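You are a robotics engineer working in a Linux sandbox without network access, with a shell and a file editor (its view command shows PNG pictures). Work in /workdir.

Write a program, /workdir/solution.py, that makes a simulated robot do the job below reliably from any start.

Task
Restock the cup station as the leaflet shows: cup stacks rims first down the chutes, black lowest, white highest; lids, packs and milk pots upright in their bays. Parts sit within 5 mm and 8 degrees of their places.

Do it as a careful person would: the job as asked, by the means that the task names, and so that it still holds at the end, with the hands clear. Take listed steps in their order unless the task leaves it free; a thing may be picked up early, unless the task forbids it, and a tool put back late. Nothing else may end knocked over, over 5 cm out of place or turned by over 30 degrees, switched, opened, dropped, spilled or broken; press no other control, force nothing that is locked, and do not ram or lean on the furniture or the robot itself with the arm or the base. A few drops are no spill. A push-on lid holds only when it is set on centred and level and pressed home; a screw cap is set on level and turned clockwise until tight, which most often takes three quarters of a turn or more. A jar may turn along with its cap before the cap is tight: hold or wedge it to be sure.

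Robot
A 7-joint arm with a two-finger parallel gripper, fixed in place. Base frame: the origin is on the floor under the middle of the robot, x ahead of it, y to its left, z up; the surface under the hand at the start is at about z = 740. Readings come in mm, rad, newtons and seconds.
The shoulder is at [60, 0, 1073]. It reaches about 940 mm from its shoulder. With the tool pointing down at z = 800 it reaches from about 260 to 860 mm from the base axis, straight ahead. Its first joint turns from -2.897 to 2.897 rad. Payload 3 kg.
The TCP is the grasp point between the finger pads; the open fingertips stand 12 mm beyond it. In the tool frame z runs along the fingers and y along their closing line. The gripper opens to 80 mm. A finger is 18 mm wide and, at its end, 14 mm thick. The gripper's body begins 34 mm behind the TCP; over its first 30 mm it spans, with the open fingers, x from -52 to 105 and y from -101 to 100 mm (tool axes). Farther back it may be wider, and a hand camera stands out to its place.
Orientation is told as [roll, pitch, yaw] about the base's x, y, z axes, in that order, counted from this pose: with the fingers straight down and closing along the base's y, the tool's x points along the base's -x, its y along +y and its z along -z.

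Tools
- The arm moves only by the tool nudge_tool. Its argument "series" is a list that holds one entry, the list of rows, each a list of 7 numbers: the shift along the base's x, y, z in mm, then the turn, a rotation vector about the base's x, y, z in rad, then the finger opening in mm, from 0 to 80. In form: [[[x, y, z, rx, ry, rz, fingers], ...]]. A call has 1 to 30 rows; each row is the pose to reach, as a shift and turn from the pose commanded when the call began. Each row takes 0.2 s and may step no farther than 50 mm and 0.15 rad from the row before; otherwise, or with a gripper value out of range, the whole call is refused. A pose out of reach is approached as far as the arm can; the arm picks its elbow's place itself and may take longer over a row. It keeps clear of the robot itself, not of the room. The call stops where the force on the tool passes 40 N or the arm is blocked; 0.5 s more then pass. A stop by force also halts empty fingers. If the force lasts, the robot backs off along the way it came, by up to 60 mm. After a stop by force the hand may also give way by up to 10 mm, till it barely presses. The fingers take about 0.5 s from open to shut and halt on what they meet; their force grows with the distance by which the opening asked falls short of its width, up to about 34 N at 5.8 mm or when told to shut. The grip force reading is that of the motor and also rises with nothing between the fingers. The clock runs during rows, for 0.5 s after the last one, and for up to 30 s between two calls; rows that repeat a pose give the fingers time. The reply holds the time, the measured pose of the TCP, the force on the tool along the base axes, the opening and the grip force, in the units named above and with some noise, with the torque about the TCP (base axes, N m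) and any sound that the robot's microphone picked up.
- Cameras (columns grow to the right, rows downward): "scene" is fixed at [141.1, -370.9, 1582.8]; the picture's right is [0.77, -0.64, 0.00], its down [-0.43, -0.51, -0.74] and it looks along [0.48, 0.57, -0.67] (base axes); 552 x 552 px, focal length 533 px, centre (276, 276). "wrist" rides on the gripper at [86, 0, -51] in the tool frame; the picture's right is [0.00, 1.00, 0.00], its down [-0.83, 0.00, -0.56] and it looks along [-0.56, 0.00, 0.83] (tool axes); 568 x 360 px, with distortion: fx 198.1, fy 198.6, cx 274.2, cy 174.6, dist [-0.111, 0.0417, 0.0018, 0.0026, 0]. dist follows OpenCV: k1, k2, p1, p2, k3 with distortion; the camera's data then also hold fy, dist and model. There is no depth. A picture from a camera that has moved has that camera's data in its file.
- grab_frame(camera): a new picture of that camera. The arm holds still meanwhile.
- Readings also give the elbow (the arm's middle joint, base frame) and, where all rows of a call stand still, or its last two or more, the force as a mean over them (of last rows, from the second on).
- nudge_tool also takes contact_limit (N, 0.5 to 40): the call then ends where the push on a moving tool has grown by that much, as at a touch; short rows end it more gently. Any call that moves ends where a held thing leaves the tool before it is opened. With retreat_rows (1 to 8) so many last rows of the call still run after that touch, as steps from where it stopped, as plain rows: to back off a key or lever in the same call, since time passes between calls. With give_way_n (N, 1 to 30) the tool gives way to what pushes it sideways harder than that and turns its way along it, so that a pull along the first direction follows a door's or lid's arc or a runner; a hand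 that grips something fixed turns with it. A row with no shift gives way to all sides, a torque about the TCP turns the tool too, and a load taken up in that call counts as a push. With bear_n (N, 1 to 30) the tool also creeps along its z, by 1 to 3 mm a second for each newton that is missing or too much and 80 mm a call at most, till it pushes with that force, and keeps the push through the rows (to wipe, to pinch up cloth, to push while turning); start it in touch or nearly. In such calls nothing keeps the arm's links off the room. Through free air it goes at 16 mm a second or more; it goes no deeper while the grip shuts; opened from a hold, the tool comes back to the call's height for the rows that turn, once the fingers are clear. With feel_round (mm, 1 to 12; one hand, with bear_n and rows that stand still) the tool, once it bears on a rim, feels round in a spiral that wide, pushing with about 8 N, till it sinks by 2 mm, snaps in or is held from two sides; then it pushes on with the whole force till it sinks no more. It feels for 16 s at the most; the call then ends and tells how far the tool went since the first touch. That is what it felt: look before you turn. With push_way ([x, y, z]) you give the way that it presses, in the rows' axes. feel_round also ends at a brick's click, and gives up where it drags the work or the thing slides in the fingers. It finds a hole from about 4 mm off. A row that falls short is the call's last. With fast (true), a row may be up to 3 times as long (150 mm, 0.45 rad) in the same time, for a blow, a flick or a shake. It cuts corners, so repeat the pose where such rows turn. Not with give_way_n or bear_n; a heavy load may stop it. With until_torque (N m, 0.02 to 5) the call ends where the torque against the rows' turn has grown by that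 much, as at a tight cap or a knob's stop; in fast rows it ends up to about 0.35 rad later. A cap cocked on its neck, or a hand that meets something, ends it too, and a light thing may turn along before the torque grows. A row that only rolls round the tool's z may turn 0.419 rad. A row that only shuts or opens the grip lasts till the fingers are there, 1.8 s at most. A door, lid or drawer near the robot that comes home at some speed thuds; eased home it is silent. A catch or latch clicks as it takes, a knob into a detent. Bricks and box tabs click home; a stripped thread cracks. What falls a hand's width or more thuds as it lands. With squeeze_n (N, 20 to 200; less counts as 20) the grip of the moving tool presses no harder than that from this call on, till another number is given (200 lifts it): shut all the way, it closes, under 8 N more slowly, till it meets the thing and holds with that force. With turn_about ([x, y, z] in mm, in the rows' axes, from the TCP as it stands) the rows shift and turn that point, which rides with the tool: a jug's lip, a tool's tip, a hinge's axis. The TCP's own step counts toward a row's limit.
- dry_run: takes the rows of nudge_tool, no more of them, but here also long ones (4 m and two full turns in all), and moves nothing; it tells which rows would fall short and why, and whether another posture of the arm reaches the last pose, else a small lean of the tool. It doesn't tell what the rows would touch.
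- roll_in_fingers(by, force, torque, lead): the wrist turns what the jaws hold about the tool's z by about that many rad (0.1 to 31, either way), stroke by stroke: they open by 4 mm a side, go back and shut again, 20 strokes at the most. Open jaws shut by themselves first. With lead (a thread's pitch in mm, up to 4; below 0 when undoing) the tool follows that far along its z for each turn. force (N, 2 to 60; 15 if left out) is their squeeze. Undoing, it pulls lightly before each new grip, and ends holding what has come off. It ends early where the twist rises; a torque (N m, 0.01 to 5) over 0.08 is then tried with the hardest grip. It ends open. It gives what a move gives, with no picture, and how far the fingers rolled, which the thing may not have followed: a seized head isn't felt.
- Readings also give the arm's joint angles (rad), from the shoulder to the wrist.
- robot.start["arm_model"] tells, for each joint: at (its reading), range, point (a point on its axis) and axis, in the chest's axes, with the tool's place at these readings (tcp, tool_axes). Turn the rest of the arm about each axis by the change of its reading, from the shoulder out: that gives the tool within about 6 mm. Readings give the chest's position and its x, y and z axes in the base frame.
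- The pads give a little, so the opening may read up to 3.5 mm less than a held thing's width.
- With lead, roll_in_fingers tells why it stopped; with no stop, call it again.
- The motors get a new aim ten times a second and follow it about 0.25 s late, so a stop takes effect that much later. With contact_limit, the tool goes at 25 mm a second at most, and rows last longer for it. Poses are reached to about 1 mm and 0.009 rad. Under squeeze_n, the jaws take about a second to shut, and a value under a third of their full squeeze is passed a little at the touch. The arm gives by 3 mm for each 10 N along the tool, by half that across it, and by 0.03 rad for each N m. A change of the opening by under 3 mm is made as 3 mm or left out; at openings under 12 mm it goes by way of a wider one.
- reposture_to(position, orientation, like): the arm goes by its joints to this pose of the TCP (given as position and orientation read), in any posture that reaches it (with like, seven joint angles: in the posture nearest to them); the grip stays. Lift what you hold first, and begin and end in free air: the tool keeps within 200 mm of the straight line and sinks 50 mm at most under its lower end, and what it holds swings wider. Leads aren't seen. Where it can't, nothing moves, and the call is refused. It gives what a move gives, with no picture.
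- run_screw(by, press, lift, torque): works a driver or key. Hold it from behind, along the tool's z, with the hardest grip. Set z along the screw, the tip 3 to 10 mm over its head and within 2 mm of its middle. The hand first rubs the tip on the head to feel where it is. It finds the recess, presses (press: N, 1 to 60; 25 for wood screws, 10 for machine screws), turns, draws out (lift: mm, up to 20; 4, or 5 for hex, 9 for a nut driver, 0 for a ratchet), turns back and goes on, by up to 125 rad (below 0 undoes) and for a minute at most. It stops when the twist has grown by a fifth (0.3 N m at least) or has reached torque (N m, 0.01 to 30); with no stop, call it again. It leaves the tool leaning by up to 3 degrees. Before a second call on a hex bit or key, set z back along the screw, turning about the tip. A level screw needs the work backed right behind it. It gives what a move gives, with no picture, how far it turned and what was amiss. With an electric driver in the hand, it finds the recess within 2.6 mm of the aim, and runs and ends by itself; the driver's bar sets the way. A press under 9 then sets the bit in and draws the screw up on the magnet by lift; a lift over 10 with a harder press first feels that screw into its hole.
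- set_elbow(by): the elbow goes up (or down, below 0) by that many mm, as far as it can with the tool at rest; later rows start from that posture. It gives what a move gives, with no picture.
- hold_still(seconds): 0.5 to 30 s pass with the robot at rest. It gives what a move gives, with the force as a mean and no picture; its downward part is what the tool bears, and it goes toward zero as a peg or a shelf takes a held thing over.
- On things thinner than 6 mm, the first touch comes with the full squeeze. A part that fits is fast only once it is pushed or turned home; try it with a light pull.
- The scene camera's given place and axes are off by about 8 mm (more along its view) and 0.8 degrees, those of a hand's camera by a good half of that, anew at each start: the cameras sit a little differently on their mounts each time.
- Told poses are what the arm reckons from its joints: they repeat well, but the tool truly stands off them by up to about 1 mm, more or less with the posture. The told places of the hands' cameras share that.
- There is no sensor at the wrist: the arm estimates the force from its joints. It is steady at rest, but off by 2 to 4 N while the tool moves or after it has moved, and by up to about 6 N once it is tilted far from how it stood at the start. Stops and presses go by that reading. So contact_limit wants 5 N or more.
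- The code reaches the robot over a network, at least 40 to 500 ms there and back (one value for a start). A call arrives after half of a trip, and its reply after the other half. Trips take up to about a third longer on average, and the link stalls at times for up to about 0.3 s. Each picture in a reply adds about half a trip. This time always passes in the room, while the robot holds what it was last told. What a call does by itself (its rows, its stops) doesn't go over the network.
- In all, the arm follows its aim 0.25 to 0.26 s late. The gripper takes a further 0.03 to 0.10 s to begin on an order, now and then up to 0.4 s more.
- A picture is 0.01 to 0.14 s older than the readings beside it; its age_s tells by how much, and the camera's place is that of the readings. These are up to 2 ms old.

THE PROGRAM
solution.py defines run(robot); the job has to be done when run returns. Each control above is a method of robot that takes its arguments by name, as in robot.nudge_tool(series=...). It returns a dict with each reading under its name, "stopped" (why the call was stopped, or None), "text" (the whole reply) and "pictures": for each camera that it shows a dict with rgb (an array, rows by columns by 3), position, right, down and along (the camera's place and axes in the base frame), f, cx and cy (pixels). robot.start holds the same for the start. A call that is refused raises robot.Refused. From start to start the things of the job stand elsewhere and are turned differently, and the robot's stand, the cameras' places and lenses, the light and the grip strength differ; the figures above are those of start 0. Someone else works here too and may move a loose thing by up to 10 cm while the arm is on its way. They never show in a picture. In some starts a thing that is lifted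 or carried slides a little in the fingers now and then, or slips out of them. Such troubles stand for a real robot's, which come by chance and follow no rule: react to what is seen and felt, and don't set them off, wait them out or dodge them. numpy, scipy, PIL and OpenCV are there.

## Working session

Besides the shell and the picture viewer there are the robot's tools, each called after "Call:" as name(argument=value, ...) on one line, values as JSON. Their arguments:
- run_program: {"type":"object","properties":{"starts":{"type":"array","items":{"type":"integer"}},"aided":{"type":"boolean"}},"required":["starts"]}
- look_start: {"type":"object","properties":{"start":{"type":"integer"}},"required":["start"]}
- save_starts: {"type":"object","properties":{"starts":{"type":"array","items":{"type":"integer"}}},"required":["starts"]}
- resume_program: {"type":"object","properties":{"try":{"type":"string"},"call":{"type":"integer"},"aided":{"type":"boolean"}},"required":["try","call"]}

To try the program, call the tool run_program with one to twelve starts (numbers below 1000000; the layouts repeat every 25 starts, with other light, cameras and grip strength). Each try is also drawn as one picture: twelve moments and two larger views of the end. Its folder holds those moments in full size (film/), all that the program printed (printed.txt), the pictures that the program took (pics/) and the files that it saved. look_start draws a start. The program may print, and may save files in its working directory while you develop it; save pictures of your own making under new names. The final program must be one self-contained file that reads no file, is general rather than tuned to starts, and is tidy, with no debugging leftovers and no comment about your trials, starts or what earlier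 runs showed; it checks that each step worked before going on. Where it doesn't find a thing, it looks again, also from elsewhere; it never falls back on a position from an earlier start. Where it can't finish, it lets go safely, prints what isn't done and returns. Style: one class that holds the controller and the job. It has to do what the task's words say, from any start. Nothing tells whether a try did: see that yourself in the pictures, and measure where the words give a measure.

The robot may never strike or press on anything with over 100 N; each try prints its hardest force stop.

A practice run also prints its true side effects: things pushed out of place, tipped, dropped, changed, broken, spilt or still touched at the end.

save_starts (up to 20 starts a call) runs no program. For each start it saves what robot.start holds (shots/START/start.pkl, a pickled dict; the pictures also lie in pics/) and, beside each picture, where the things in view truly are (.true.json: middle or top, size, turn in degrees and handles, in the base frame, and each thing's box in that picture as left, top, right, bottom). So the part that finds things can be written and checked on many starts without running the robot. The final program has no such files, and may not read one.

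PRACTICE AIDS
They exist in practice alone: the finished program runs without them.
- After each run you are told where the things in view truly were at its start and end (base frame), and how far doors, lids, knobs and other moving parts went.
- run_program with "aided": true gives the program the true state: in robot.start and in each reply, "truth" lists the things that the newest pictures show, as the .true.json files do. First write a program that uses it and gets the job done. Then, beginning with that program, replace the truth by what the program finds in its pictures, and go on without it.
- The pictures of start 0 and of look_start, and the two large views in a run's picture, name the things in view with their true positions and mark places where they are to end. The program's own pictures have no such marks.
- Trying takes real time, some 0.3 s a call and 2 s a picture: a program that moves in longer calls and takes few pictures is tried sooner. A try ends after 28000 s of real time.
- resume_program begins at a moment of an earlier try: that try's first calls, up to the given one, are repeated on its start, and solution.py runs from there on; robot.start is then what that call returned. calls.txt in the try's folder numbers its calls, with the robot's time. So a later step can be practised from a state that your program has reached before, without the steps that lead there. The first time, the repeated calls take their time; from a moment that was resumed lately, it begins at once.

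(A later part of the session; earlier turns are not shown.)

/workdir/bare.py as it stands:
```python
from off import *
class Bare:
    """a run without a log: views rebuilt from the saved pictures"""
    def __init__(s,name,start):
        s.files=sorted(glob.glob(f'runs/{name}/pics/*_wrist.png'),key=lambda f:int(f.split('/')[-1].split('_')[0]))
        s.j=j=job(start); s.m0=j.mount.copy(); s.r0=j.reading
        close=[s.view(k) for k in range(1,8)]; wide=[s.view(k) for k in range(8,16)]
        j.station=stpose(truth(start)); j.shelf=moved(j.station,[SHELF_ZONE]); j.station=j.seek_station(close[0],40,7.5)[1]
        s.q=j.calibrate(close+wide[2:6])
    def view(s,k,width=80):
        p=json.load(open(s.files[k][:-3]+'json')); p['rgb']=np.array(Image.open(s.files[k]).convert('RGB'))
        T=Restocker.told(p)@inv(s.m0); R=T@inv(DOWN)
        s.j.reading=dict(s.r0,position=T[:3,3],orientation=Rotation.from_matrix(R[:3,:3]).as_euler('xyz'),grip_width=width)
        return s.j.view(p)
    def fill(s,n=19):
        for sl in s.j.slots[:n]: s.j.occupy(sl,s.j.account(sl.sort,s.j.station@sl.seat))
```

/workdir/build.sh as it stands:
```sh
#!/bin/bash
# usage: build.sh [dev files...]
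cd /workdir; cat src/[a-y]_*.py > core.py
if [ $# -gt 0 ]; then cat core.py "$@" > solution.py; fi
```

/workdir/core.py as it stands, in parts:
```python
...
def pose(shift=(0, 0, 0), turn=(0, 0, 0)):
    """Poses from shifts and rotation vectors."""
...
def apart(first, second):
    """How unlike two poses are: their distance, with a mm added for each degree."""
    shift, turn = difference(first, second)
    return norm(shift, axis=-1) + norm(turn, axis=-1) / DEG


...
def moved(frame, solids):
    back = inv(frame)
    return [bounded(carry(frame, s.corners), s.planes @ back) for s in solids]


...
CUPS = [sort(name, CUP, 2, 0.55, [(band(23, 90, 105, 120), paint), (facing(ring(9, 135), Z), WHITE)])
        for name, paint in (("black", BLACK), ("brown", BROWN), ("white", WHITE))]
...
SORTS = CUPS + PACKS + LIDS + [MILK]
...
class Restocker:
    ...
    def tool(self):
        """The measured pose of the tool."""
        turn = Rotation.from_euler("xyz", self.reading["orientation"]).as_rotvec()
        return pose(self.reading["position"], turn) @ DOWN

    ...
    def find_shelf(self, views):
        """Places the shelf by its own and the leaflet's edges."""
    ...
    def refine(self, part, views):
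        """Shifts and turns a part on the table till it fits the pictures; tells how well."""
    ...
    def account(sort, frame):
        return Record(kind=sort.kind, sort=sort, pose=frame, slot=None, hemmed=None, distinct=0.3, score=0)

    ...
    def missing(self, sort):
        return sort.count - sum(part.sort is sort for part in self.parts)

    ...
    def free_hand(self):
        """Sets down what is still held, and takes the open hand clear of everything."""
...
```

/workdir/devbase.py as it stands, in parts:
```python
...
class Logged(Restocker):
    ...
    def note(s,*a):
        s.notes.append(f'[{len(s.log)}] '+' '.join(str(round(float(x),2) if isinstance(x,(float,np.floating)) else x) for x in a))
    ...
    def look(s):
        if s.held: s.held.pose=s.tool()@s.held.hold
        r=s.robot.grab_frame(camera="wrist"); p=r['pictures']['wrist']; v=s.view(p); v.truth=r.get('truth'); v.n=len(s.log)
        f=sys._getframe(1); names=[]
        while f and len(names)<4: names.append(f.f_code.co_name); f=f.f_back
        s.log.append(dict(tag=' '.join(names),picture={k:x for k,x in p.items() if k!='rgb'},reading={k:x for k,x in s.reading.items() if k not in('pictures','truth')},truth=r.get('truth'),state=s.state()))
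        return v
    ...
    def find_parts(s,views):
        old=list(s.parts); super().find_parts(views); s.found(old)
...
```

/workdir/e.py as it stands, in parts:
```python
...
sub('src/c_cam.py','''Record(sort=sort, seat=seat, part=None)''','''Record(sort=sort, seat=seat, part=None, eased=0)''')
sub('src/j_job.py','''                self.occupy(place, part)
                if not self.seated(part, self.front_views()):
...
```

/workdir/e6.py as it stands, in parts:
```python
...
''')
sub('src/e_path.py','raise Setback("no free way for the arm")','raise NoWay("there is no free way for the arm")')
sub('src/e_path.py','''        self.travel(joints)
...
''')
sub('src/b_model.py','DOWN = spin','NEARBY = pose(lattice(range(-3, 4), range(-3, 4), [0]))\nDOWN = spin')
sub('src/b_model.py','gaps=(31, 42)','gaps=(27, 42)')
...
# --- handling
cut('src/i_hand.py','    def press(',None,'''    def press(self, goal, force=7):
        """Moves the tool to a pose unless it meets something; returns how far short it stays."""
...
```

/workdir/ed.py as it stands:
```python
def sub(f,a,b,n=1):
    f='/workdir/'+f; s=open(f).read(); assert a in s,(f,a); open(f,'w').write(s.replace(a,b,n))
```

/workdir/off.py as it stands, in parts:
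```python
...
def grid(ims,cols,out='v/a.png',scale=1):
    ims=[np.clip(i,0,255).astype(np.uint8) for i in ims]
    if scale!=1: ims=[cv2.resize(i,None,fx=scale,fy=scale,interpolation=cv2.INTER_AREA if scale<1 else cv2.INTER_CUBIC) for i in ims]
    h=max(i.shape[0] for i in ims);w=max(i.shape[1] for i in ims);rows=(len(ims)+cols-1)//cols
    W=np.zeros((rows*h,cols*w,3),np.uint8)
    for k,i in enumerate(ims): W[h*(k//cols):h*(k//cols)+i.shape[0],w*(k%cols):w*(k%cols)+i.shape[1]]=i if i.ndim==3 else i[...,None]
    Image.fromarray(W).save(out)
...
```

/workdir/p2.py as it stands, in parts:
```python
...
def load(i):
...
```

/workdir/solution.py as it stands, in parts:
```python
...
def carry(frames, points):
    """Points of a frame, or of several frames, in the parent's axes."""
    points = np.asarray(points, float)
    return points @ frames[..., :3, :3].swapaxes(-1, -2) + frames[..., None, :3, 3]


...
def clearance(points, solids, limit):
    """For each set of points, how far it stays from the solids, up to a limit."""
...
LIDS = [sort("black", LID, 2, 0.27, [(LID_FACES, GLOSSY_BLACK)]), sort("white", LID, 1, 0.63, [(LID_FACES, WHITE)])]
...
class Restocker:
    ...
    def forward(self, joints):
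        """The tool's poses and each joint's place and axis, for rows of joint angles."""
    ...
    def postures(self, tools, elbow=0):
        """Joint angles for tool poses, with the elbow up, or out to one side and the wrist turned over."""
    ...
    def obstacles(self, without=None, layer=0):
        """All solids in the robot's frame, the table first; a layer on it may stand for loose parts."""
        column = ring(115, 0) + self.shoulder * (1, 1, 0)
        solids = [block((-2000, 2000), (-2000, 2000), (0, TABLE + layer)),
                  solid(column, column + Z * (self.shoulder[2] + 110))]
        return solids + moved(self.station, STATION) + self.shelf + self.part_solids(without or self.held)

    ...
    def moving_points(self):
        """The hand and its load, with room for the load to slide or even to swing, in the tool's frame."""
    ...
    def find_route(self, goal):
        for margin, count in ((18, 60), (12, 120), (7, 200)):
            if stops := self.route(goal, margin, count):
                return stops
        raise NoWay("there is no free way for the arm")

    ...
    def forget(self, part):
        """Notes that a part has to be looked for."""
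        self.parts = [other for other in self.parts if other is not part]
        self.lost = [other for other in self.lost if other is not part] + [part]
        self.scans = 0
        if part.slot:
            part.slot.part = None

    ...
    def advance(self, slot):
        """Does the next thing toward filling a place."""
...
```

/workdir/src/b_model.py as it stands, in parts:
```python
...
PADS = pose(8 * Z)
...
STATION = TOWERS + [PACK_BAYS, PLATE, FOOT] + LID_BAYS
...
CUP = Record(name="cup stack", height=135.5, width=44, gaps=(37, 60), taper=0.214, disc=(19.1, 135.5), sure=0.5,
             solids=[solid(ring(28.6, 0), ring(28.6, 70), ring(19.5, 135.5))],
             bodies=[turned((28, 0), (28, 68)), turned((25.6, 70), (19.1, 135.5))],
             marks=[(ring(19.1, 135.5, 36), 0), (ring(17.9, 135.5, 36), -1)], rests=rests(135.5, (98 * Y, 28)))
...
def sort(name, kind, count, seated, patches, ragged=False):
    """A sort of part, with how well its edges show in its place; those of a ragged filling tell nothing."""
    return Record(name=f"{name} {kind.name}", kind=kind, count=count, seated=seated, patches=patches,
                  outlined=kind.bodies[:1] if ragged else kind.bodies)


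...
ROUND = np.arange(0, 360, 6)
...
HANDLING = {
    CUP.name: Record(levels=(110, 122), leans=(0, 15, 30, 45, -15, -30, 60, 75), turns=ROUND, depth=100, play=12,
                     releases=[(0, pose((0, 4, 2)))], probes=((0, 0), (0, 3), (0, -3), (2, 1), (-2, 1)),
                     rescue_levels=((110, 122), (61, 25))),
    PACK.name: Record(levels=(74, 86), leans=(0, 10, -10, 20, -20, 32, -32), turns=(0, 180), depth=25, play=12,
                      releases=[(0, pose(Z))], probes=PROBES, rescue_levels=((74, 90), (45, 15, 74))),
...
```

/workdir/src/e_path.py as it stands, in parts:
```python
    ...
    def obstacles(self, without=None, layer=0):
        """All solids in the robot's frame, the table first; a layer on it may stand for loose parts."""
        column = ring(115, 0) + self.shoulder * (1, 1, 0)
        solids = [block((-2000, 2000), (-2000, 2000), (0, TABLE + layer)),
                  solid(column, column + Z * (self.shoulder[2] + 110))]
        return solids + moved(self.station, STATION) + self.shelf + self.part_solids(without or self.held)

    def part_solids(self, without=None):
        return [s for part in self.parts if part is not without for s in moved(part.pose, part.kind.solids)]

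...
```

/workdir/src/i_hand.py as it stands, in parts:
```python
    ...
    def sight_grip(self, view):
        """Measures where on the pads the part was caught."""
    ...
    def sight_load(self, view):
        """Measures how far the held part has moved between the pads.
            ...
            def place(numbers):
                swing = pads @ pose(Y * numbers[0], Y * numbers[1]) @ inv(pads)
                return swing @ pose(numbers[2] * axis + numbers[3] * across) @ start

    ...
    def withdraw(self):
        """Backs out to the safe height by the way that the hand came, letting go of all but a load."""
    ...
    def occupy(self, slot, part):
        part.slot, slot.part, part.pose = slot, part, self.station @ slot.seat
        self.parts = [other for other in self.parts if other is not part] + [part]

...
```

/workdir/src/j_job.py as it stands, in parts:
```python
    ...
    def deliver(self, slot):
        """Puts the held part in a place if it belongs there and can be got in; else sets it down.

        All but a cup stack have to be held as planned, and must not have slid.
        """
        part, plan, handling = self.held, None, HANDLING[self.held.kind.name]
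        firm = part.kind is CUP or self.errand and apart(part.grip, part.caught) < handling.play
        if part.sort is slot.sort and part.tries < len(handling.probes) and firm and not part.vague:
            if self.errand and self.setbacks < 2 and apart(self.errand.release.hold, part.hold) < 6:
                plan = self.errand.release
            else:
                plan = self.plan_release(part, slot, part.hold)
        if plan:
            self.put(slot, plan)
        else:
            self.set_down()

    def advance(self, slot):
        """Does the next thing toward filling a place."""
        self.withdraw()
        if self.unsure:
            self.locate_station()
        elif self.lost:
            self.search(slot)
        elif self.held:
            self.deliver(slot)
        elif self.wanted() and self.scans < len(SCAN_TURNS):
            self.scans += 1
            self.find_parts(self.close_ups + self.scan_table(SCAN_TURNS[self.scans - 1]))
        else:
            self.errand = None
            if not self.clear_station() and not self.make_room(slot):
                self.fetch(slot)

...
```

```bash
cd /workdir; cat > c2.py <<'E'
from bare import *
B=Bare('039_start414',414); j=B.j
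L=[l.split() for l in open('runs/039_start414/calls.txt')]; G=[l for l in L if l[3]=='grab_frame']
ks=[k+1 for k,g in enumerate(G) if 1955<float(g[1])<2013]
ims=[]
for k in ks:
    v=B.view(k); T=inv(j.station)@v.tool; print(k,G[k-1][:2],v.tool[:3,3].round(),'st',T[:3,3].round(),'z',T[:3,2],'x',T[:3,0]); ims.append(v.rgb)
grid(ims[1:7],3)
print([' '.join(l[:2]+l[3:]) for l in L if 1974<float(l[1])<1993])
E
python c2.py; grep -n "def apart" -A5 src/a_head.py
```

```text
247 ['903', '1959.8'] [443. 187. 856.] st [ 62. -32. 116.] z [ 0.32  0.58 -0.75] x [0.27 0.71 0.66]
248 ['913', '1974.1'] [443. 187. 950.] st [ 62. -32. 210.] z [ 0.32  0.58 -0.75] x [0.27 0.71 0.65]
249 ['916', '1979.1'] [ 369.  250. 1000.] st [  -1. -106.  260.] z [ 0.  0. -1.] x [ 0. -1. -0.]
250 ['923', '1992.6'] [381. -74. 946.] st [323. -93. 206.] z [-0.14 -0.31 -0.94] x [ 0.38  0.86 -0.34]
251 ['928', '1998.6'] [382. -74. 833.] st [323. -93.  93.] z [-0.14 -0.31 -0.94] x [ 0.39  0.86 -0.34]
252 ['935', '2008.9'] [384. -74. 782.] st [323. -91.  42.] z [-0.13 -0.31 -0.94] x [ 0.38  0.86 -0.34]
253 ['938', '2012.3'] [382. -73. 833.] st [323. -93.  93.] z [-0.14 -0.32 -0.94] x [ 0.38  0.86 -0.34]
['913 1974.1 grab_frame', '914 1976.5 reposture_to', '915 1978.8 reposture_to', '916 1979.1 grab_frame', '917 1981.0 nudge_tool', '918 1984.5 reposture_to', '919 1986.0 nudge_tool', '920 1988.4 reposture_to', '921 1990.0 nudge_tool', '922 1992.3 reposture_to', '923 1992.6 grab_frame']
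59:def apart(first, second):
60-    """How unlike two poses are: their distance, with a mm added for each degree."""
61-    shift, turn = difference(first, second)
62-    return norm(shift, axis=-1) + norm(turn, axis=-1) / DEG
63-
64-
```

View /workdir/v/a.png

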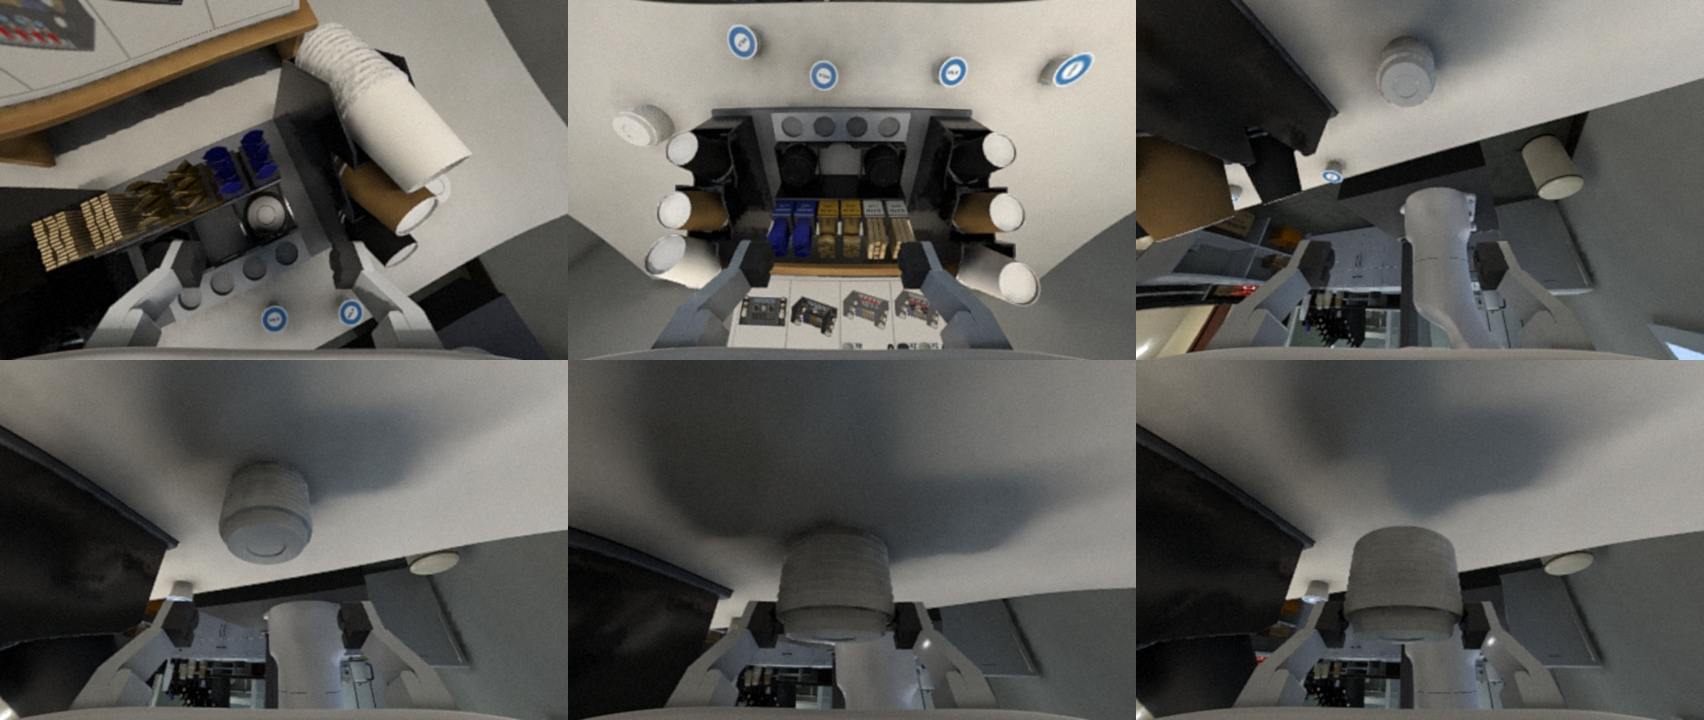

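```bash
cd /workdir; awk '{if($4!=p){if(p)printf "%s%d@%s ",substr(p,1,1),c,t; c=0}; p=$4; c++; t=int($2); }' runs/039_start418/calls.txt | grep -o " [a-z0-9]*@[7-9][0-9][0-9].*" | cut -c1-1500; python - <<'E'
from off import *
f=sorted(glob.glob('runs/039_start418/pics/*_wrist.png'),key=lambda f:int(f.split('/')[-1].split('_')[0]))
G=[l.split() for l in open('runs/039_start418/calls.txt') if 'grab_frame' in l]
print([(k+1,int(float(g[1]))) for k,g in enumerate(G) if 720<float(g[1])<1150])
E
```

```text
 n1@701 g1@701 n8@713 g1@713 n1@715 r2@721 g1@721 n4@726 g1@726 n6@735 g1@735 n2@738 g1@738 r13@770 g1@771 n1@772 g1@773 n6@781 g1@782 r3@788 g1@788 n1@790 r2@794 g1@794 n4@799 g1@799 n6@808 g1@808 n2@811 g1@811 r2@818 n1@819 r1@821 g1@821 r1@824 g1@824 r1@828 g1@829 r1@836 g1@836 r1@839 g1@839 r1@843 g1@843 n1@857 r1@861 g1@862 n4@866 g1@866 n11@883 r1@886 g1@886 r1@889 g1@889 r1@893 g1@893 r1@906 g1@906 r1@909 g1@909 r1@913 g1@913 r1@927 g1@927 r1@930 g1@930 r1@934 g1@934 n1@942 r1@944 g1@944 n4@948 g1@948 n6@957 g1@957 n2@960 g1@961 r1@963 g1@963 n1@965 g1@965 n8@977 r1@979 g1@979 r1@982 g1@982 r1@986 g1@986 n1@991 r2@995 g1@995 n4@1000 g1@1000 n6@1009 g1@1009 n2@1012 g1@1012 r10@1043 g1@1043 n1@1044 g1@1044 n9@1056 g1@1056 r1@1059 g1@1059 n1@1062 r2@1068 g1@1068 n1@1069 g1@1070 n2@1074 g1@1074 n2@1077 g1@1077 r7@1095 g1@1095 n1@1097 g1@1097 n8@1107 g1@1107 r1@1109 g1@1109 n1@1112 r2@1116 g1@1116 n4@1121 g1@1121 n6@1130 g1@1130 n2@1133 g1@1133 r2@1137 g1@1137 n1@1138 g1@1138 n8@1148 g1@1148 n1@1151 r2@1155 g1@1155 n4@1160 g1@1160 n6@1169 g1@1169 n2@1172 g1@1172 r2@1175 g1@1175 n1@1177 g1@1177 n8@1187 g1@1187 r1@1189 g1@1189 r1@1191 g1@1191 n1@1193 r3@1200 g1@1200 n4@1204 g1@1205 n6@1214 g1@1214 n2@1217 g1@1217 r2@1221 g1@1221 n1@1222 g1@1222 n8@1233 g1@1233 r2@1237 g1@1238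 n1@1239 r1@1241 g1@1241 r1@1244 g1@1244 r1@1246 g1@1246 n1@1248 r2@1252 g1@1252 n4@1256 g1@1257 n6@1266 g1@1266 n2@1269 g1@1269 r1@1271 g1@1271 n1@1272 g1@1273 n8@1283 r2@1287 g1@1287 r1@1289 g1@1290 r1@
[(100, 721), (101, 726), (102, 735), (103, 738), (104, 771), (105, 773), (106, 782), (107, 788), (108, 794), (109, 799), (110, 808), (111, 811), (112, 821), (113, 824), (114, 829), (115, 836), (116, 839), (117, 843), (118, 862), (119, 866), (120, 886), (121, 889), (122, 893), (123, 906), (124, 909), (125, 913), (126, 927), (127, 930), (128, 934), (129, 944), (130, 948), (131, 957), (132, 961), (133, 963), (134, 965), (135, 979), (136, 982), (137, 986), (138, 995), (139, 1000), (140, 1009), (141, 1012), (142, 1043), (143, 1044), (144, 1056), (145, 1059), (146, 1068), (147, 1070), (148, 1074), (149, 1077), (150, 1095), (151, 1097), (152, 1107), (153, 1109), (154, 1116), (155, 1121), (156, 1130), (157, 1133), (158, 1137), (159, 1138), (160, 1148)]
```

```bash
cd /workdir; python - <<'E'
from off import *
f=sorted(glob.glob('runs/039_start418/pics/*_wrist.png'),key=lambda f:int(f.split('/')[-1].split('_')[0]))
grid([np.array(Image.open(f[k]).convert('RGB')) for k in (113,118,119,121,124,129,130,131,132)],3,scale=0.9)
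E
awk '$2>864 && $2<887' runs/039_start418/calls.txt | tr '\n' ';'; grep -n "def plan_drag" -A32 src/h_plan.py; grep -n "def hindrances" -A16 src/h_plan.py
```

```text
533 864.3 s nudge_tool;534 865.3 s nudge_tool;535 866.4 s nudge_tool;536 866.6 s grab_frame;537 867.8 s nudge_tool;538 868.9 s nudge_tool;539 869.9 s nudge_tool;540 871.0 s nudge_tool;541 874.2 s nudge_tool;542 876.0 s nudge_tool;543 877.3 s nudge_tool;544 878.5 s nudge_tool;545 880.5 s nudge_tool;546 882.4 s nudge_tool;547 883.5 s nudge_tool;548 886.5 s reposture_to;549 886.7 s grab_frame;163:    def plan_drag(self, part):
164-        """How to draw a part that rests flat into the open with the shut fingers on its top, or None."""
165-        if part.kind is not (LID if abs(part.pose[2, 2]) > 0.9 else PACK) or self.altitude(part) > 5:
166-            return None
167-        body = carry(part.pose, part.kind.points)
168-        top = np.r_[carry(part.pose, [0.3 * part.kind.height * Z])[0, :2], body[:, 2].max()]
169-        leans, yaws, _ = lattice((0, 15, -15, 30, -30), range(0, 360, 10), [0]).T
170-        tools = pose(top + 4 * Z) @ self.grasp(0 * leans, leans, yaws)
171-        plan = self.approach(part, part.pose, inv(tools) @ part.pose, np.abs(leans) / 10, 0, 50 * Z)
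172-        if not plan:
173-            return None
174-        solids, shares, tool = self.obstacles(part)[1:], np.linspace(0, 1, 9)[:, None], plan.frame @ inv(plan.hold)
175-        hand = carry(tool, self.hand_points(0))
176-        least = min(LEAST_ROOM, clearance(body[None], solids, 10)[0] - 1)
177-        ways = np.vstack([ring(length, 0, 24) for length in (50, 90, 130)])
178-        joints, reached = self.inverse(pose(1.3 * ways) @ tool, plan.joints, 18)
179-        ways = [way for way in ways[reached & (self.strain(joints) < 1) & (self.arm_room(joints, solids) > 8)]
180-                if carry(inv(self.station), [top + way])[0, 1] > -160
181-                and clearance(body + (shares * way)[:, None], solids, 10).min() > least
182-                and clearance(hand + (shares * way)[:, None], solids, 10).min() > LEAST_ROOM]
183-        plan.way = max(ways, default=None, key=lambda way: clearance((body + way)[None], solids, 80)[0]
184-                       - norm(way) / 10 - self.awkward(top + way))
185-        return plan if ways else None
186-
187-    def awkward(self, points):
188-        """How far points lie from where the arm works best, in cm."""
189-        return np.abs(norm(points - self.shoulder, axis=-1) - 600) / 10
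190-
191-    def plan_set_down(self, part):
192-        """How to stand the held part on a free patch of the table, or else leave it where it can be stood up."""
193-        spots = lattice(range(-500, 501, 20), range(-168, 121, 18), [0])
194-        spots, outer = carry(self.station, spots), np.maximum(np.abs(spots[:, :2]) - (420, 110), 0).sum(1)
195-        taken = moved(self.station, STATION) + moved(self.home, STATION) + self.shelf
250:    def hindrances(self, slot):
251-        """The parts that have to be moved so that a place can be filled: those for it, or others."""
252-        parts, holds = self.loose(slot.sort), [hold for _, hold in self.holds(slot.sort.kind)]
253-        if any(self.plan_release(parts[0], slot, hold) for hold in holds):
254-            return parts
255-        twin = self.cleared(parts[0])
256-        way = next(filter(None, (twin.plan_release(parts[0], slot, hold) for hold in holds)), None)
257-        return self.in_the_way(way.swept) if way else []
258-
259-    def access(self, part, station):
260-        """The room for taking a part when it is the only one about and the chutes are full."""
261-        if carry(inv(self.home), [part.pose[:3, 3]])[0, 1] < 40:
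262-            return AMPLE_ROOM
263-        chutes = [slot for slot in self.slots if slot.sort.kind is CUP]
264-        plan = self.imagine([part], chutes, station).plan_rescue(part)
265-        return plan.room if plan else 0
266-
```

View /workdir/v/a.png

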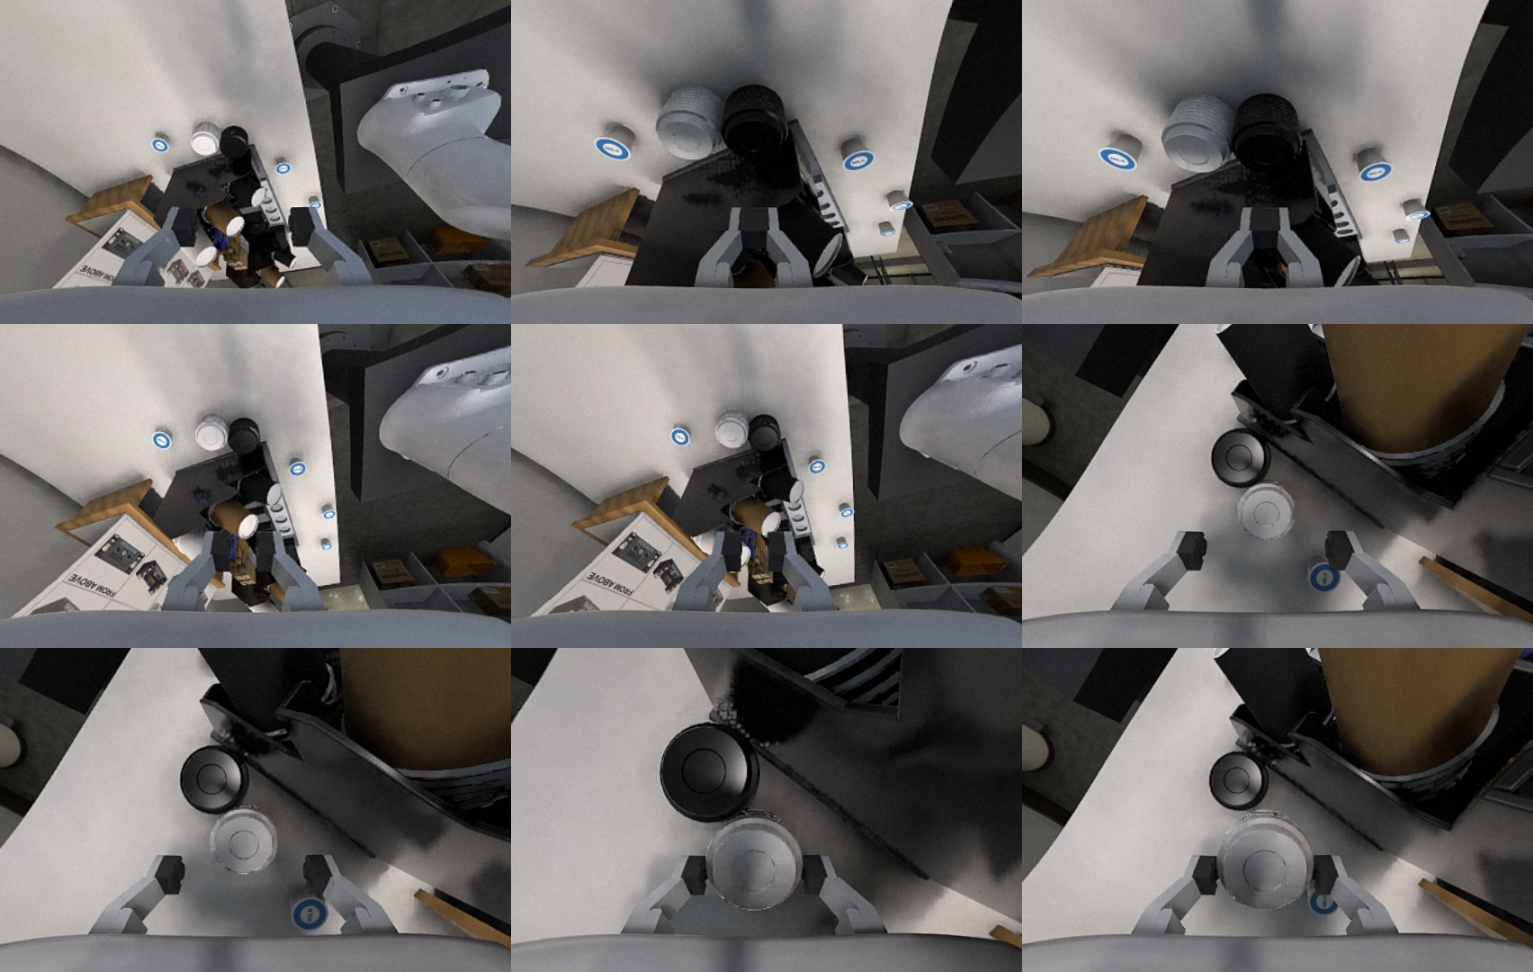

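```bash
cd /workdir; sed -n 1,102p src/h_plan.py; sed -n 148,162p src/h_plan.py; sed -n 195,250p src/h_plan.py; grep -n "def __init__" -A24 src/c_cam.py
```

```text
    # ----- planning -----

    @staticmethod
    def grasp(level, lean, skew=0, roll=0):
        """The tool's pose in a part's frame; with a lean over 0 the camera is on top."""
        return (pose(np.multiply.outer(level, Z)) @ spin(Z, skew) @ spin(Y, lean) @ spin(X, roll)
                @ DOWN @ inv(PADS))

    def holds(self, kind):
        """The ways to hold a kind of part for putting it in its place, each with its cost."""
        handling = HANDLING[kind.name]
        return [(abs(lean) / 15 + 4 * (lean > 35) + (level - handling.levels[0]) / 3, inv(self.grasp(level, lean)))
                for level, lean in product(handling.levels, handling.leans)]

    @staticmethod
    def worth(room):
        """What some room round the hand is worth: the first few mm count most."""
        return room + 2 * np.minimum(room - 6, 0)

    def approach(self, part, frames, holds, costs, opening, back, like=None):
        """The best of some ways to bring the hand to a part's pose and away again, or None.

        The hand comes down from a safe height and covers the last stretch against the
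        vector back. Room counts for a way; its cost, strained joints and a posture unlike
        the one given count against it. Ways that ended in a bump are avoided, and after
        setbacks chance has a say, so that a way that failed is not taken again and again.
        """
        solids, hand = self.obstacles(part), self.hand_points(opening)
        frames, holds = np.broadcast_arrays(frames, holds)
        tools = frames @ inv(holds)
        backs = np.broadcast_to(back, (len(tools), 3))
        bumps = sum((apart(tools, bump) < 14 for bump in self.bumps), np.zeros(len(tools)))
        costs = costs + 2 * bumps + np.clip(self.setbacks - 1, 0, 5) * self.random.random(len(tools))
        room = np.where(bumps < 5, np.inf, 0)
        for points in (hand[::8], hand):
            rows = np.flatnonzero(room > LEAST_ROOM)
            room[rows] = clearance(carry(tools[rows], points), solids, AMPLE_ROOM)
        rows = np.flatnonzero(room > LEAST_ROOM)
        best = None
        for elbow in (0, 1, -1):
            prices = costs[rows] + 8 * abs(elbow)
            if not len(rows) or best and best.merit > (self.worth(room[rows]) - prices).max() - 1:
                break
            joints, reached = self.postures(tools[rows], elbow)
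            strain = self.strain(joints)
            usable = reached & (strain < 1) & (self.arm_room(joints, solids) > LEAST_ROOM)
            prices += np.abs(joints - (joints if like is None else like)) @ (0, 0, 1.5, 0, 1.5, 0, 0.5)
            hopes = self.worth(room[rows]) - prices - 5 * strain
            for k in [k for k in np.argsort(-hopes) if usable[k]][:20]:
                if best and best.merit > hopes[k] - 1:
                    break
                row = rows[k]
                plan = Record(part=part, frame=frames[row], hold=holds[row], opening=opening, back=backs[row])
                if self.lead_away(plan, joints[k], solids):
                    plan.merit -= prices[k]
                    best = plan if not best or plan.merit > best.merit else best
        return best

    def lead_away(self, plan, joints, solids):
        """Completes a plan with the best climb to the safe height; tells whether there is one.

        A load is only taken as far along it as it needs to come free.
        """
        tool, kind = plan.frame @ inv(plan.hold), plan.part.kind
        hand = carry(tool, self.hand_points(plan.opening))
        load = carry(plan.frame, kind.points)
        shares, drifts = np.linspace(0, 1, 7), np.array([0, -0.3, 0.5, -0.7, 1, -1.2])
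        near = (clearance(hand + np.outer(shares, plan.back)[:, None], solids, AMPLE_ROOM) + shares).min()
        if near < LEAST_ROOM:
            return False
        sunk = load - SAG * kind.height * plan.frame[:3, 2]
        lowest = min(hand[:, 2].min(), sunk[:, 2].min())
        rises = max(15, TABLE + self.layer() + 18 - lowest - plan.back[2]) + np.arange(0, 100, 15)
        free = clearance(sunk + plan.back + np.outer(rises, Z)[:, None], solids, 15 if kind is PACK else 2)
        rise = rises[free.argmax()]
        climbs = rise * (Z + np.outer(drifts, unit((tool[:3, 3] - self.shoulder) * (1, 1, 0))))
        ways = plan.back + climbs[:, None] * shares[:, None] ** 1.5
        stops = pose(ways[:, ::2]) @ tool
        angles, reached = self.inverse(stops.reshape(-1, 4, 4), joints, 18)
        rooms = np.where(reached, self.arm_room(angles, solids), -1).reshape(-1, 4).min(1)
        strains = np.maximum(self.strain(angles).reshape(-1, 4).max(1), self.strain(joints))
        plan.merit = -np.inf
        for k in np.flatnonzero((rooms > LEAST_ROOM) & (strains < 1)):
            room, cost = min(near, rooms[k]), 5 * strains[k] + abs(drifts[k])
            if self.worth(room) - cost > plan.merit:
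                room = min(room, clearance(hand + ways[k, 1:, None], solids, AMPLE_ROOM).min(),
                           clearance(load + ways[k, 1:, None], solids, AMPLE_ROOM).min() + 4)
                if room > LEAST_ROOM and self.worth(room) - cost > plan.merit:
                    plan.merit, plan.room = self.worth(room) - cost, room
                    plan.high, plan.joints = stops[k, -1], angles[4 * k + 3]
                    low = clearance(np.vstack([hand, sunk]) + ways[k, ::2, None], solids, 10).argmax()
                    plan.low, plan.low_joints = stops[k, low], angles[4 * k + low]
                    plan.swept = np.vstack([hand, load]) + np.vstack([0 * Z, ways[k]])[:, None]
        return plan.merit > -np.inf

    def plan_pick(self, part, hold, like=None):
        """How to take a part from the table so that it is held in some way."""
        turns = spin(Z, HANDLING[part.kind.name].turns)
        return self.approach(part, part.pose @ turns, hold, np.zeros(len(turns)),
                             part.kind.width + PICK_GAP, 50 * Z, like)

        grips = grips[(clearance(palms, kind.solids, 5) > 3) & ((palms[..., 2].min(1) > 8) | (not standing))]
        heights, slants, skews, _ = grips.T
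        costs = np.abs(slants) / 40 + np.abs(heights - levels[0]) / 10
        frames, grips[:, 2] = part.pose @ spin(Z, skews * (kind is not PACK)), skews * (kind is PACK)
        costs += np.abs((grips[:, 2] + 45) % 90 - 45) / (8 if part.pose[2, 2] > 0.9 else 2)
        holds = inv(self.grasp(*grips.T))
        axes = (frames @ inv(holds))[:, :3, :3]
        backs = 50 * unit(axes[:, 2] * (1, 0, 1))
        openings = (self.spans(kind, holds, backs) + gap - 1) // 4 * 4
        openings[(openings > 84) | (np.abs(axes[:, 2, 1]) > 0.8)] = 0
        backs = (axes @ backs[..., None])[..., 0]
        plans = [self.approach(part, frames[rows], holds[rows], costs[rows], min(opening, 80), backs[rows])
                 for opening in set(openings) - {0} for rows in [openings == opening]]
        return max(filter(None, plans), key=lambda plan: plan.merit, default=None)

        taken = moved(self.station, STATION) + moved(self.home, STATION) + self.shelf
        taken += self.part_solids(part) + part.shunned
        if part.kind is not POT:
            taken += moved(self.station, [block((-230, 230), (-400, 0), (0, 100))])
        free = clearance(spots[:, None] + np.outer((5, 20, 80), Z), taken, 110) - part.kind.width / 2
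        costs = self.awkward(spots) / 6 + norm(spots - part.pose[:3, 3], axis=1) / 150 + outer / 20 - free / 8
        best = [k for k in np.argsort(costs) if free[k] > 12][:150]
        best = best[::len(best) // 60 + 1]
        first, others = None, spin(Y, (110, -110)) if part.kind.disc else spin(X, (90, -90))
        for rest in (*spin(Y, (0, 90, -90)), *others, part.pose):
            rest = pose(-carry(rest, [Z * part.kind.height / 2])[0]) @ rest
            turns = spin(Z, range(0, 360, 20)) @ pose(-Z * carry(rest, part.kind.points)[:, 2].min()) @ rest
            frames = (pose(spots[best])[:, None] @ turns).reshape(-1, 4, 4)
            overhead = clearance(carry(frames, [100 * Z]) + 60 * Z, taken, 80)
            prices = np.repeat(costs[best], len(turns)) - overhead / 20
            for _ in range(6):
                plan = self.approach(part, frames, part.hold, prices, part.gap + PICK_GAP, 50 * Z, self.joints())
                if not plan:
                    break
                left, first = self.account(part.sort, plan.frame), first or plan
                if plan.frame[2, 2] > 0.99 or self.cleared(left).plan_rescue(left):
                    return plan
                prices += 6 * (apart(frames, plan.frame) < 130)
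        return first

    def loose(self, sort=None):
        """The known parts that lie about on the table, all or those of one sort."""
        return [part for part in self.parts
                if not part.slot and part is not self.held and (sort is None or part.sort is sort)]

    def imagine(self, loose, filled, station):
        """A copy of the controller to plan in, with other loose parts, filled places and station's pose."""
        twin = copy(self)
        twin.station = station
        twin.parts = loose + [Record(kind=slot.sort.kind, pose=station @ slot.seat) for slot in filled]
        return twin

    def cleared(self, part):
        """A copy of the controller to plan in, in which only one part lies about."""
        return self.imagine([part], [slot for slot in self.slots if slot.part], self.station)

    def in_the_way(self, swept, part=None):
        """The loose parts, but for one, that some moving points come near to, nearest first."""
        others = [other for other in self.loose() if other is not part]
        gaps = [clearance(swept, moved(other.pose, other.kind.solids), 20).min() for other in others]
        return [others[k] for k in np.argsort(gaps) if gaps[k] < 8]

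    def plan_clearing(self, parts, depth=2, **manner):
        """How to take away one of some parts, or else one that is in the way of that; or None."""
        plan = next(filter(None, (self.plan_rescue(part, **manner) for part in parts)), None)
        for part in parts if depth else []:
            if not plan and (way := self.cleared(part).plan_rescue(part, **manner)):
                plan = self.plan_clearing(self.in_the_way(way.swept, part), depth - 1, **manner)
        return plan

    def hindrances(self, slot):
13:    def __init__(self, robot):
14-        self.robot = robot
15-        self.reading = robot.start
16-        self.opening = 80.0
17-        self.mount = inv(self.tool()) @ self.told(robot.start["pictures"]["wrist"])
18-        self.station = None
19-        self.home = None
20-        self.unsure = False
21-        self.checks = 0
22-        self.shelf = []
23-        self.parts = []
24-        self.lost = []
25-        self.held = None
26-        self.errand = None
27-        self.way_out = []
28-        self.setbacks = 0
29-        self.bumps = []
30-        self.scans = 0
31-        self.close_ups = []
32-        self.empty_views = []
33-        self.steps = [[Record(sort=sort, seat=seat, part=None) for sort, seat in step] for step in STEPS]
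34-        self.slots = sum(self.steps, [])
35-        self.random = np.random.default_rng(0)
36-        self.learn_arm(robot.start)
37-
```

```bash
cd /workdir; python - <<'E'
from ed import sub
sub('src/j_job.py','''        All but a cup stack have to be held as planned, and must not have slid.
        """
        part, plan, handling = self.held, None, HANDLING[self.held.kind.name]
        firm = part.kind is CUP or self.errand and apart(part.grip, part.caught) < handling.play
''','''        The part must not have slid far, and all but a cup stack have to be held as planned.
        """
        part, plan, handling = self.held, None, HANDLING[self.held.kind.name]
        if part.kind is CUP:
            firm = abs((inv(part.grip) @ PADS - inv(part.caught) @ PADS)[2, 3]) < handling.play
        else:
            firm = self.errand and apart(part.grip, part.caught) < handling.play
''')
sub('src/b_model.py','turns=ROUND, depth=100, play=12,','turns=ROUND, depth=100, play=14,')
sub('src/c_cam.py','''        self.lost = []
''','''        self.lost = []
        self.unseen = []
''')
sub('src/c_cam.py','Record(sort=sort, seat=seat, part=None)','Record(sort=sort, seat=seat, part=None, tried=False)')
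sub('src/i_hand.py','part.slot, slot.part, part.pose = slot, part, self.station @ slot.seat','part.slot, slot.part, slot.tried, part.pose = slot, part, True, self.station @ slot.seat')
sub('src/e_path.py','''        return solids + moved(self.station, STATION) + self.shelf + self.part_solids(without or self.held)
''','''        return (solids + moved(self.station, STATION + self.unseen) + self.shelf
                + self.part_solids(without or self.held))
''')
sub('src/j_job.py','''        """Does the next thing toward filling a place."""
''','''        """Does the next thing toward filling a place; a part lost in its place may still stick out of it."""
        self.unseen = [s for other in self.slots if other.tried and not other.part and self.missing(other.sort)
                       for s in moved(other.seat, other.sort.kind.solids)]
''')
E
grep -n "occupy" src/*.py; grep -n "def find_on_station" -A45 src/g_rests.py; grep -n "def find_shelf" -A5 src/f_station.py
```

```text
src/g_rests.py:71:                self.occupy(slot, part)
src/i_hand.py:157:    def occupy(self, slot, part):
src/i_hand.py:177:        self.occupy(slot, part)
src/j_job.py:50:                self.occupy(place, part)
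63:    def find_on_station(self, sorts):
64-        """Adds missing parts that rest on the station, in their places or not."""
65-        views = self.compare()
66-        for spot, sort in product(self.changed_spots(views) if len(views) > 2 else [], sorts):
67-            if self.missing(sort):
68-                self.adopt([self.hunt(sort, spot, views)], LIKENESS)
69-        for part, slot in product(self.loose(), self.slots):
70-            if part.sort is slot.sort and not slot.part and self.in_place(part, slot):
71-                self.occupy(slot, part)
72-        return views
73-
74-    def in_place(self, part, slot):
75-        """Whether an account of a part agrees with a place."""
76-        offset, middle = inv(self.station @ slot.seat) @ part.pose, Z * part.kind.height / 2
77-        return norm(carry(offset, [middle]) - middle) < 5.5 and offset[2, 2] > np.cos(10 * DEG)
145:    def find_shelf(self, views):
146-        """Places the shelf by its own and the leaflet's edges."""
147-        towers = moved(self.station, TOWERS)
148-
149-        def model(view, frame):
150-            eye = carry(inv(frame), [self.eye(view)[:3, 3]])[0]
```

```bash
cd /workdir; python - <<'E'
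from ed import sub
sub('src/i_hand.py','part.slot, slot.part, slot.tried, part.pose = slot, part, True, self.station @ slot.seat','part.slot, slot.part, part.pose = slot, part, self.station @ slot.seat')
sub('src/i_hand.py','''        self.occupy(slot, part)
        self.withdraw()
''','''        self.occupy(slot, part)
        slot.tried = True
        self.withdraw()
''')
E
./build.sh; cat > c3.py <<'E'
from bare import *
B=Bare('039_start414',414); j=B.j; B.fill(5)
close=[B.view(k) for k in range(1,8)]; wide=[B.view(k) for k in range(8,16)]
j.find_shelf(close[5:6]+wide[:1]+wide[4:5]+wide[-2:])
known=list(j.parts); j.parts=[]; j.find_parts(close+wide); print(len(j.parts))
loose=[p for p in j.parts if p.kind is not CUP]; j.parts=known+loose
v52,v53=B.view(52,60),B.view(53,41.9)
p=j.account(CUPS[2],pose((360,640,740))); j.parts.append(p); j.refine(p,[v52])
j.held=p; p.hold=inv(v53.tool)@p.pose; j.sight_grip(v53)
pickle.dump(dict(mount=j.mount,station=j.station,shelf=j.shelf,hold=p.hold,parts=[(q.sort.name,q.pose) for q in loose]),open('c3.pkl','wb'))
E
python c3.py; cat > dev6.py <<'E'
class Proxy:
    def __init__(s,robot,start): s.r=robot; s.start=start
    def __getattr__(s,n): return getattr(s.r,n)
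class Resumer(Logged):
    def __init__(s,robot):
        now=robot.start; st=pickle.load(open('/workdir/c3.pkl','rb')); super().__init__(Proxy(robot,pickle.load(open('/workdir/shots/414/start.pkl','rb'))))
        s.mount,s.station,s.home,s.shelf=st['mount'],st['station'],st['station'],st['shelf']
        s.reading=now; s.opening=0; by={x.name:x for x in SORTS}
        for sl in s.slots[:5]: s.occupy(sl,s.account(sl.sort,s.station@sl.seat))
        s.parts+=[s.account(by[n],p) for n,p in st['parts']]
        p=s.held=s.account(CUPS[2],s.tool()@st['hold']); s.parts.append(p); p.hold=p.grip=p.caught=p.nominal=st['hold']
        p.tries,p.shunned,p.jolted,p.vague,p.gap=0,[],False,False,41.9
    def restock(s):
        s.sight_load(s.look()); s.fill(s.slots[5]); s.free_hand(); print('\n'.join(s.notes))
    def report(s,t): s.note('SETBACK',t)
Job=Resumer
E
./build.sh devbase.py dev6.py
```

```text
19
```

Call:
resume_program(try="039_start414", call=223, aided=false)

```text
start 414: the program ran to its end; ended at 511 s after 56 calls; force stops 0; side effects: none; picture: runs/043_start414/film.png
truly, at the start (base frame, mm): cup station middle [474.0, 250.0, 837.0], turned -90.0 degrees; black espresso cup stack middle [560.0, 537.0, 808.0], turned -87.0 degrees; brown espresso cup stack middle [684.0, 672.0, 808.0], turned -56.0 degrees; white espresso cup stack middle [360.0, 640.0, 808.0], turned -56.0 degrees; black espresso cup stack middle [645.0, 536.0, 808.0], turned 171.0 degrees; brown espresso cup stack middle [423.0, 521.0, 808.0], turned -88.0 degrees; white espresso cup stack middle [479.0, 618.0, 808.0], turned -103.0 degrees; black espresso lid stack middle [323.0, -165.0, 763.0], turned -165.0 degrees; white espresso lid stack middle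 [383.0, -71.0, 763.0], turned -95.0 degrees; black espresso lid stack middle [291.0, -72.0, 763.0], turned -74.0 degrees; stirrer pack middle [619.0, -4.0, 789.0], turned -180.0 degrees; stirrer pack middle [452.0, 5.0, 789.0], turned 91.0 degrees; sugar pack middle [642.0, -128.0, 789.0], turned -54.0 degrees; sugar pack middle [508.0, -76.0, 789.0], turned 10.0 degrees; coffee pack middle [276.0, 44.0, 789.0], turned -90.0 degrees; coffee pack middle [480.0, -157.0, 789.0], turned 157.0 degrees
truly, at the end (base frame, mm): cup station middle [474.0, 250.0, 837.0], turned -90.0 degrees; black espresso cup stack middle [417.0, 423.0, 821.0], turned 174.0 degrees; brown espresso cup stack middle [464.0, 78.0, 868.0], turned 104.0 degrees; white espresso cup stack middle [511.0, 75.0, 916.0], turned -60.0 degrees; black espresso cup stack middle [417.0, 75.0, 820.0], turned 82.0 degrees; brown espresso cup stack middle [464.0, 422.0, 868.0], turned 170.0 degrees; white espresso cup stack middle [512.0, 423.0, 916.0], turned -73.0 degrees; black espresso lid stack middle [323.0, -165.0, 763.0], turned -165.0 degrees; white espresso lid stack middle [383.0, -71.0, 763.0], turned -95.0 degrees; black espresso lid stack middle [291.0, -72.0, 763.0], turned -74.0 degrees; stirrer pack middle [619.0, -4.0, 789.0], turned -180.0 degrees; stirrer pack middle [452.0, 5.0, 789.0], turned 91.0 degrees; sugar pack middle [642.0, -128.0, 789.0], turned -54.0 degrees; sugar pack middle [508.0, -76.0, 789.0], turned 10.0 degrees; coffee pack middle [276.0, 44.0, 789.0], turned -90.0 degrees; coffee pack middle [480.0, -157.0, 789.0], turned 157.0 degrees
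[1]   load 0.27 [-15.5   0.   11.3   0.    0.2  -0. ] 38.4
[1] SET DOWN
[2]   load 0.26 [-15.5   0.1  11.4   0.    0.2  -0. ] 38.4
[3]   load 0.27 [-15.5   0.1  11.4   0.    0.3  -0. ] 38.4
[3]   STOP stopped in row 12: the force on the tool changed by as much as was ask [-0.6, 1.3, 0.2] [-341.  -38.  142.]
[3]   at [-340.  -42.    8.]
[6] FOUND 19 [('white cup stack', [-339.0, -17.0, 0.0], 0.67, 1.0)]
[6] TAKE white cup stack [-339.  -17.    0.] room 12.0 level 110.0 skew/lean/roll [ 0. 45.  0.] q [0.8 0.8 0.  1.  0.6 1.8 0.9]
[8]   width 43.6
[10]   load 0.57 [-0.8 -0.5 -0.6  0.   0.6  0. ] 43.6
[10] PUT [5] room 12.0 q [ 0.2 -0.6  0.   2.7  0.   1.1  0.2]
[11]   load 0.72 [ 0.4 -0.6 -1.  -0.   0.2  0. ] 43.6
[11]   stat 0.89 [0.2 0.5 0.9 0.1]
[12]   load 0.68 [ 0.4 -0.7 -1.  -0.   0.3 -0. ] 43.6
[12]   stat 0.9 [ 0.6 -0.6  0.4  0. ]
[12]   STOP stopped in row 24: the force on the tool changed by as much as was ask [0.0, -0.2, 0.0] [174.   6. 219.]
filled 6 44 511.2
```

```bash
cd /workdir; ./build.sh; cat > c4.py <<'E'
from bare import *
B=Bare('039_start414',414); j=B.j; j.home=j.station; B.fill(14)
j.slots[5].tried=True; j.forget(j.slots[5].part); j.lost=[]; j.scans=2
j.parts.append(j.account(LIDS[1],pose((383,-71,740))))
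n=len(j.obstacles()); j.withdraw=lambda:None; j.clear_station=lambda:True; j.advance(j.slots[14]); print(n,len(j.obstacles()))
a,b=B.view(249).tool,B.view(250).tool
q=j.postures(np.array([a,b]))[0]; j.reading=dict(j.reading,grip_width=77); j.reading['joint angles']=q[0]
way=np.linspace(*q,30); pts=carry(j.forward(way)[0],j.moving_points())
print('straight way to ghost',clearance(pts,moved(j.station,j.unseen),50).min())
print('stops with ghost',len(j.find_route(q[1]))); j.unseen=[]; print('without',len(j.find_route(q[1])))
E
python c4.py; cat src/*.py > solution.py; cp solution.py final_v3.py; awk 'length>120' solution.py | wc -l; python -c "import solution"; diff final_v2.py final_v3.py
```

```text
37 38
straight way to ghost -11.36822509765625
stops with ghost 2
without 1
0
327c327
<     CUP.name: Record(levels=(110, 122), leans=(0, 15, 30, 45, -15, -30, 60, 75), turns=ROUND, depth=100, play=12,
---
>     CUP.name: Record(levels=(110, 122), leans=(0, 15, 30, 45, -15, -30, 60, 75), turns=ROUND, depth=100, play=14,
376a377
>         self.unseen = []
385c386
<         self.steps = [[Record(sort=sort, seat=seat, part=None) for sort, seat in step] for step in STEPS]
---
>         self.steps = [[Record(sort=sort, seat=seat, part=None, tried=False) for sort, seat in step] for step in STEPS]
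694c695,696
<         return solids + moved(self.station, STATION) + self.shelf + self.part_solids(without or self.held)
---
>         return (solids + moved(self.station, STATION + self.unseen) + self.shelf
>                 + self.part_solids(without or self.held))
1824a1827
>         slot.tried = True
1984c1987
<         All but a cup stack have to be held as planned, and must not have slid.
---
>         The part must not have slid far, and all but a cup stack have to be held as planned.
1987c1990,1993
<         firm = part.kind is CUP or self.errand and apart(part.grip, part.caught) < handling.play
---
>         if part.kind is CUP:
>             firm = abs((inv(part.grip) @ PADS - inv(part.caught) @ PADS)[2, 3]) < handling.play
>         else:
>             firm = self.errand and apart(part.grip, part.caught) < handling.play
1999c2005,2007
<         """Does the next thing toward filling a place."""
---
>         """Does the next thing toward filling a place; a part lost in its place may still stick out of it."""
>         self.unseen = [s for other in self.slots if other.tried and not other.part and self.missing(other.sort)
>                        for s in moved(other.seat, other.sort.kind.solids)]
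```

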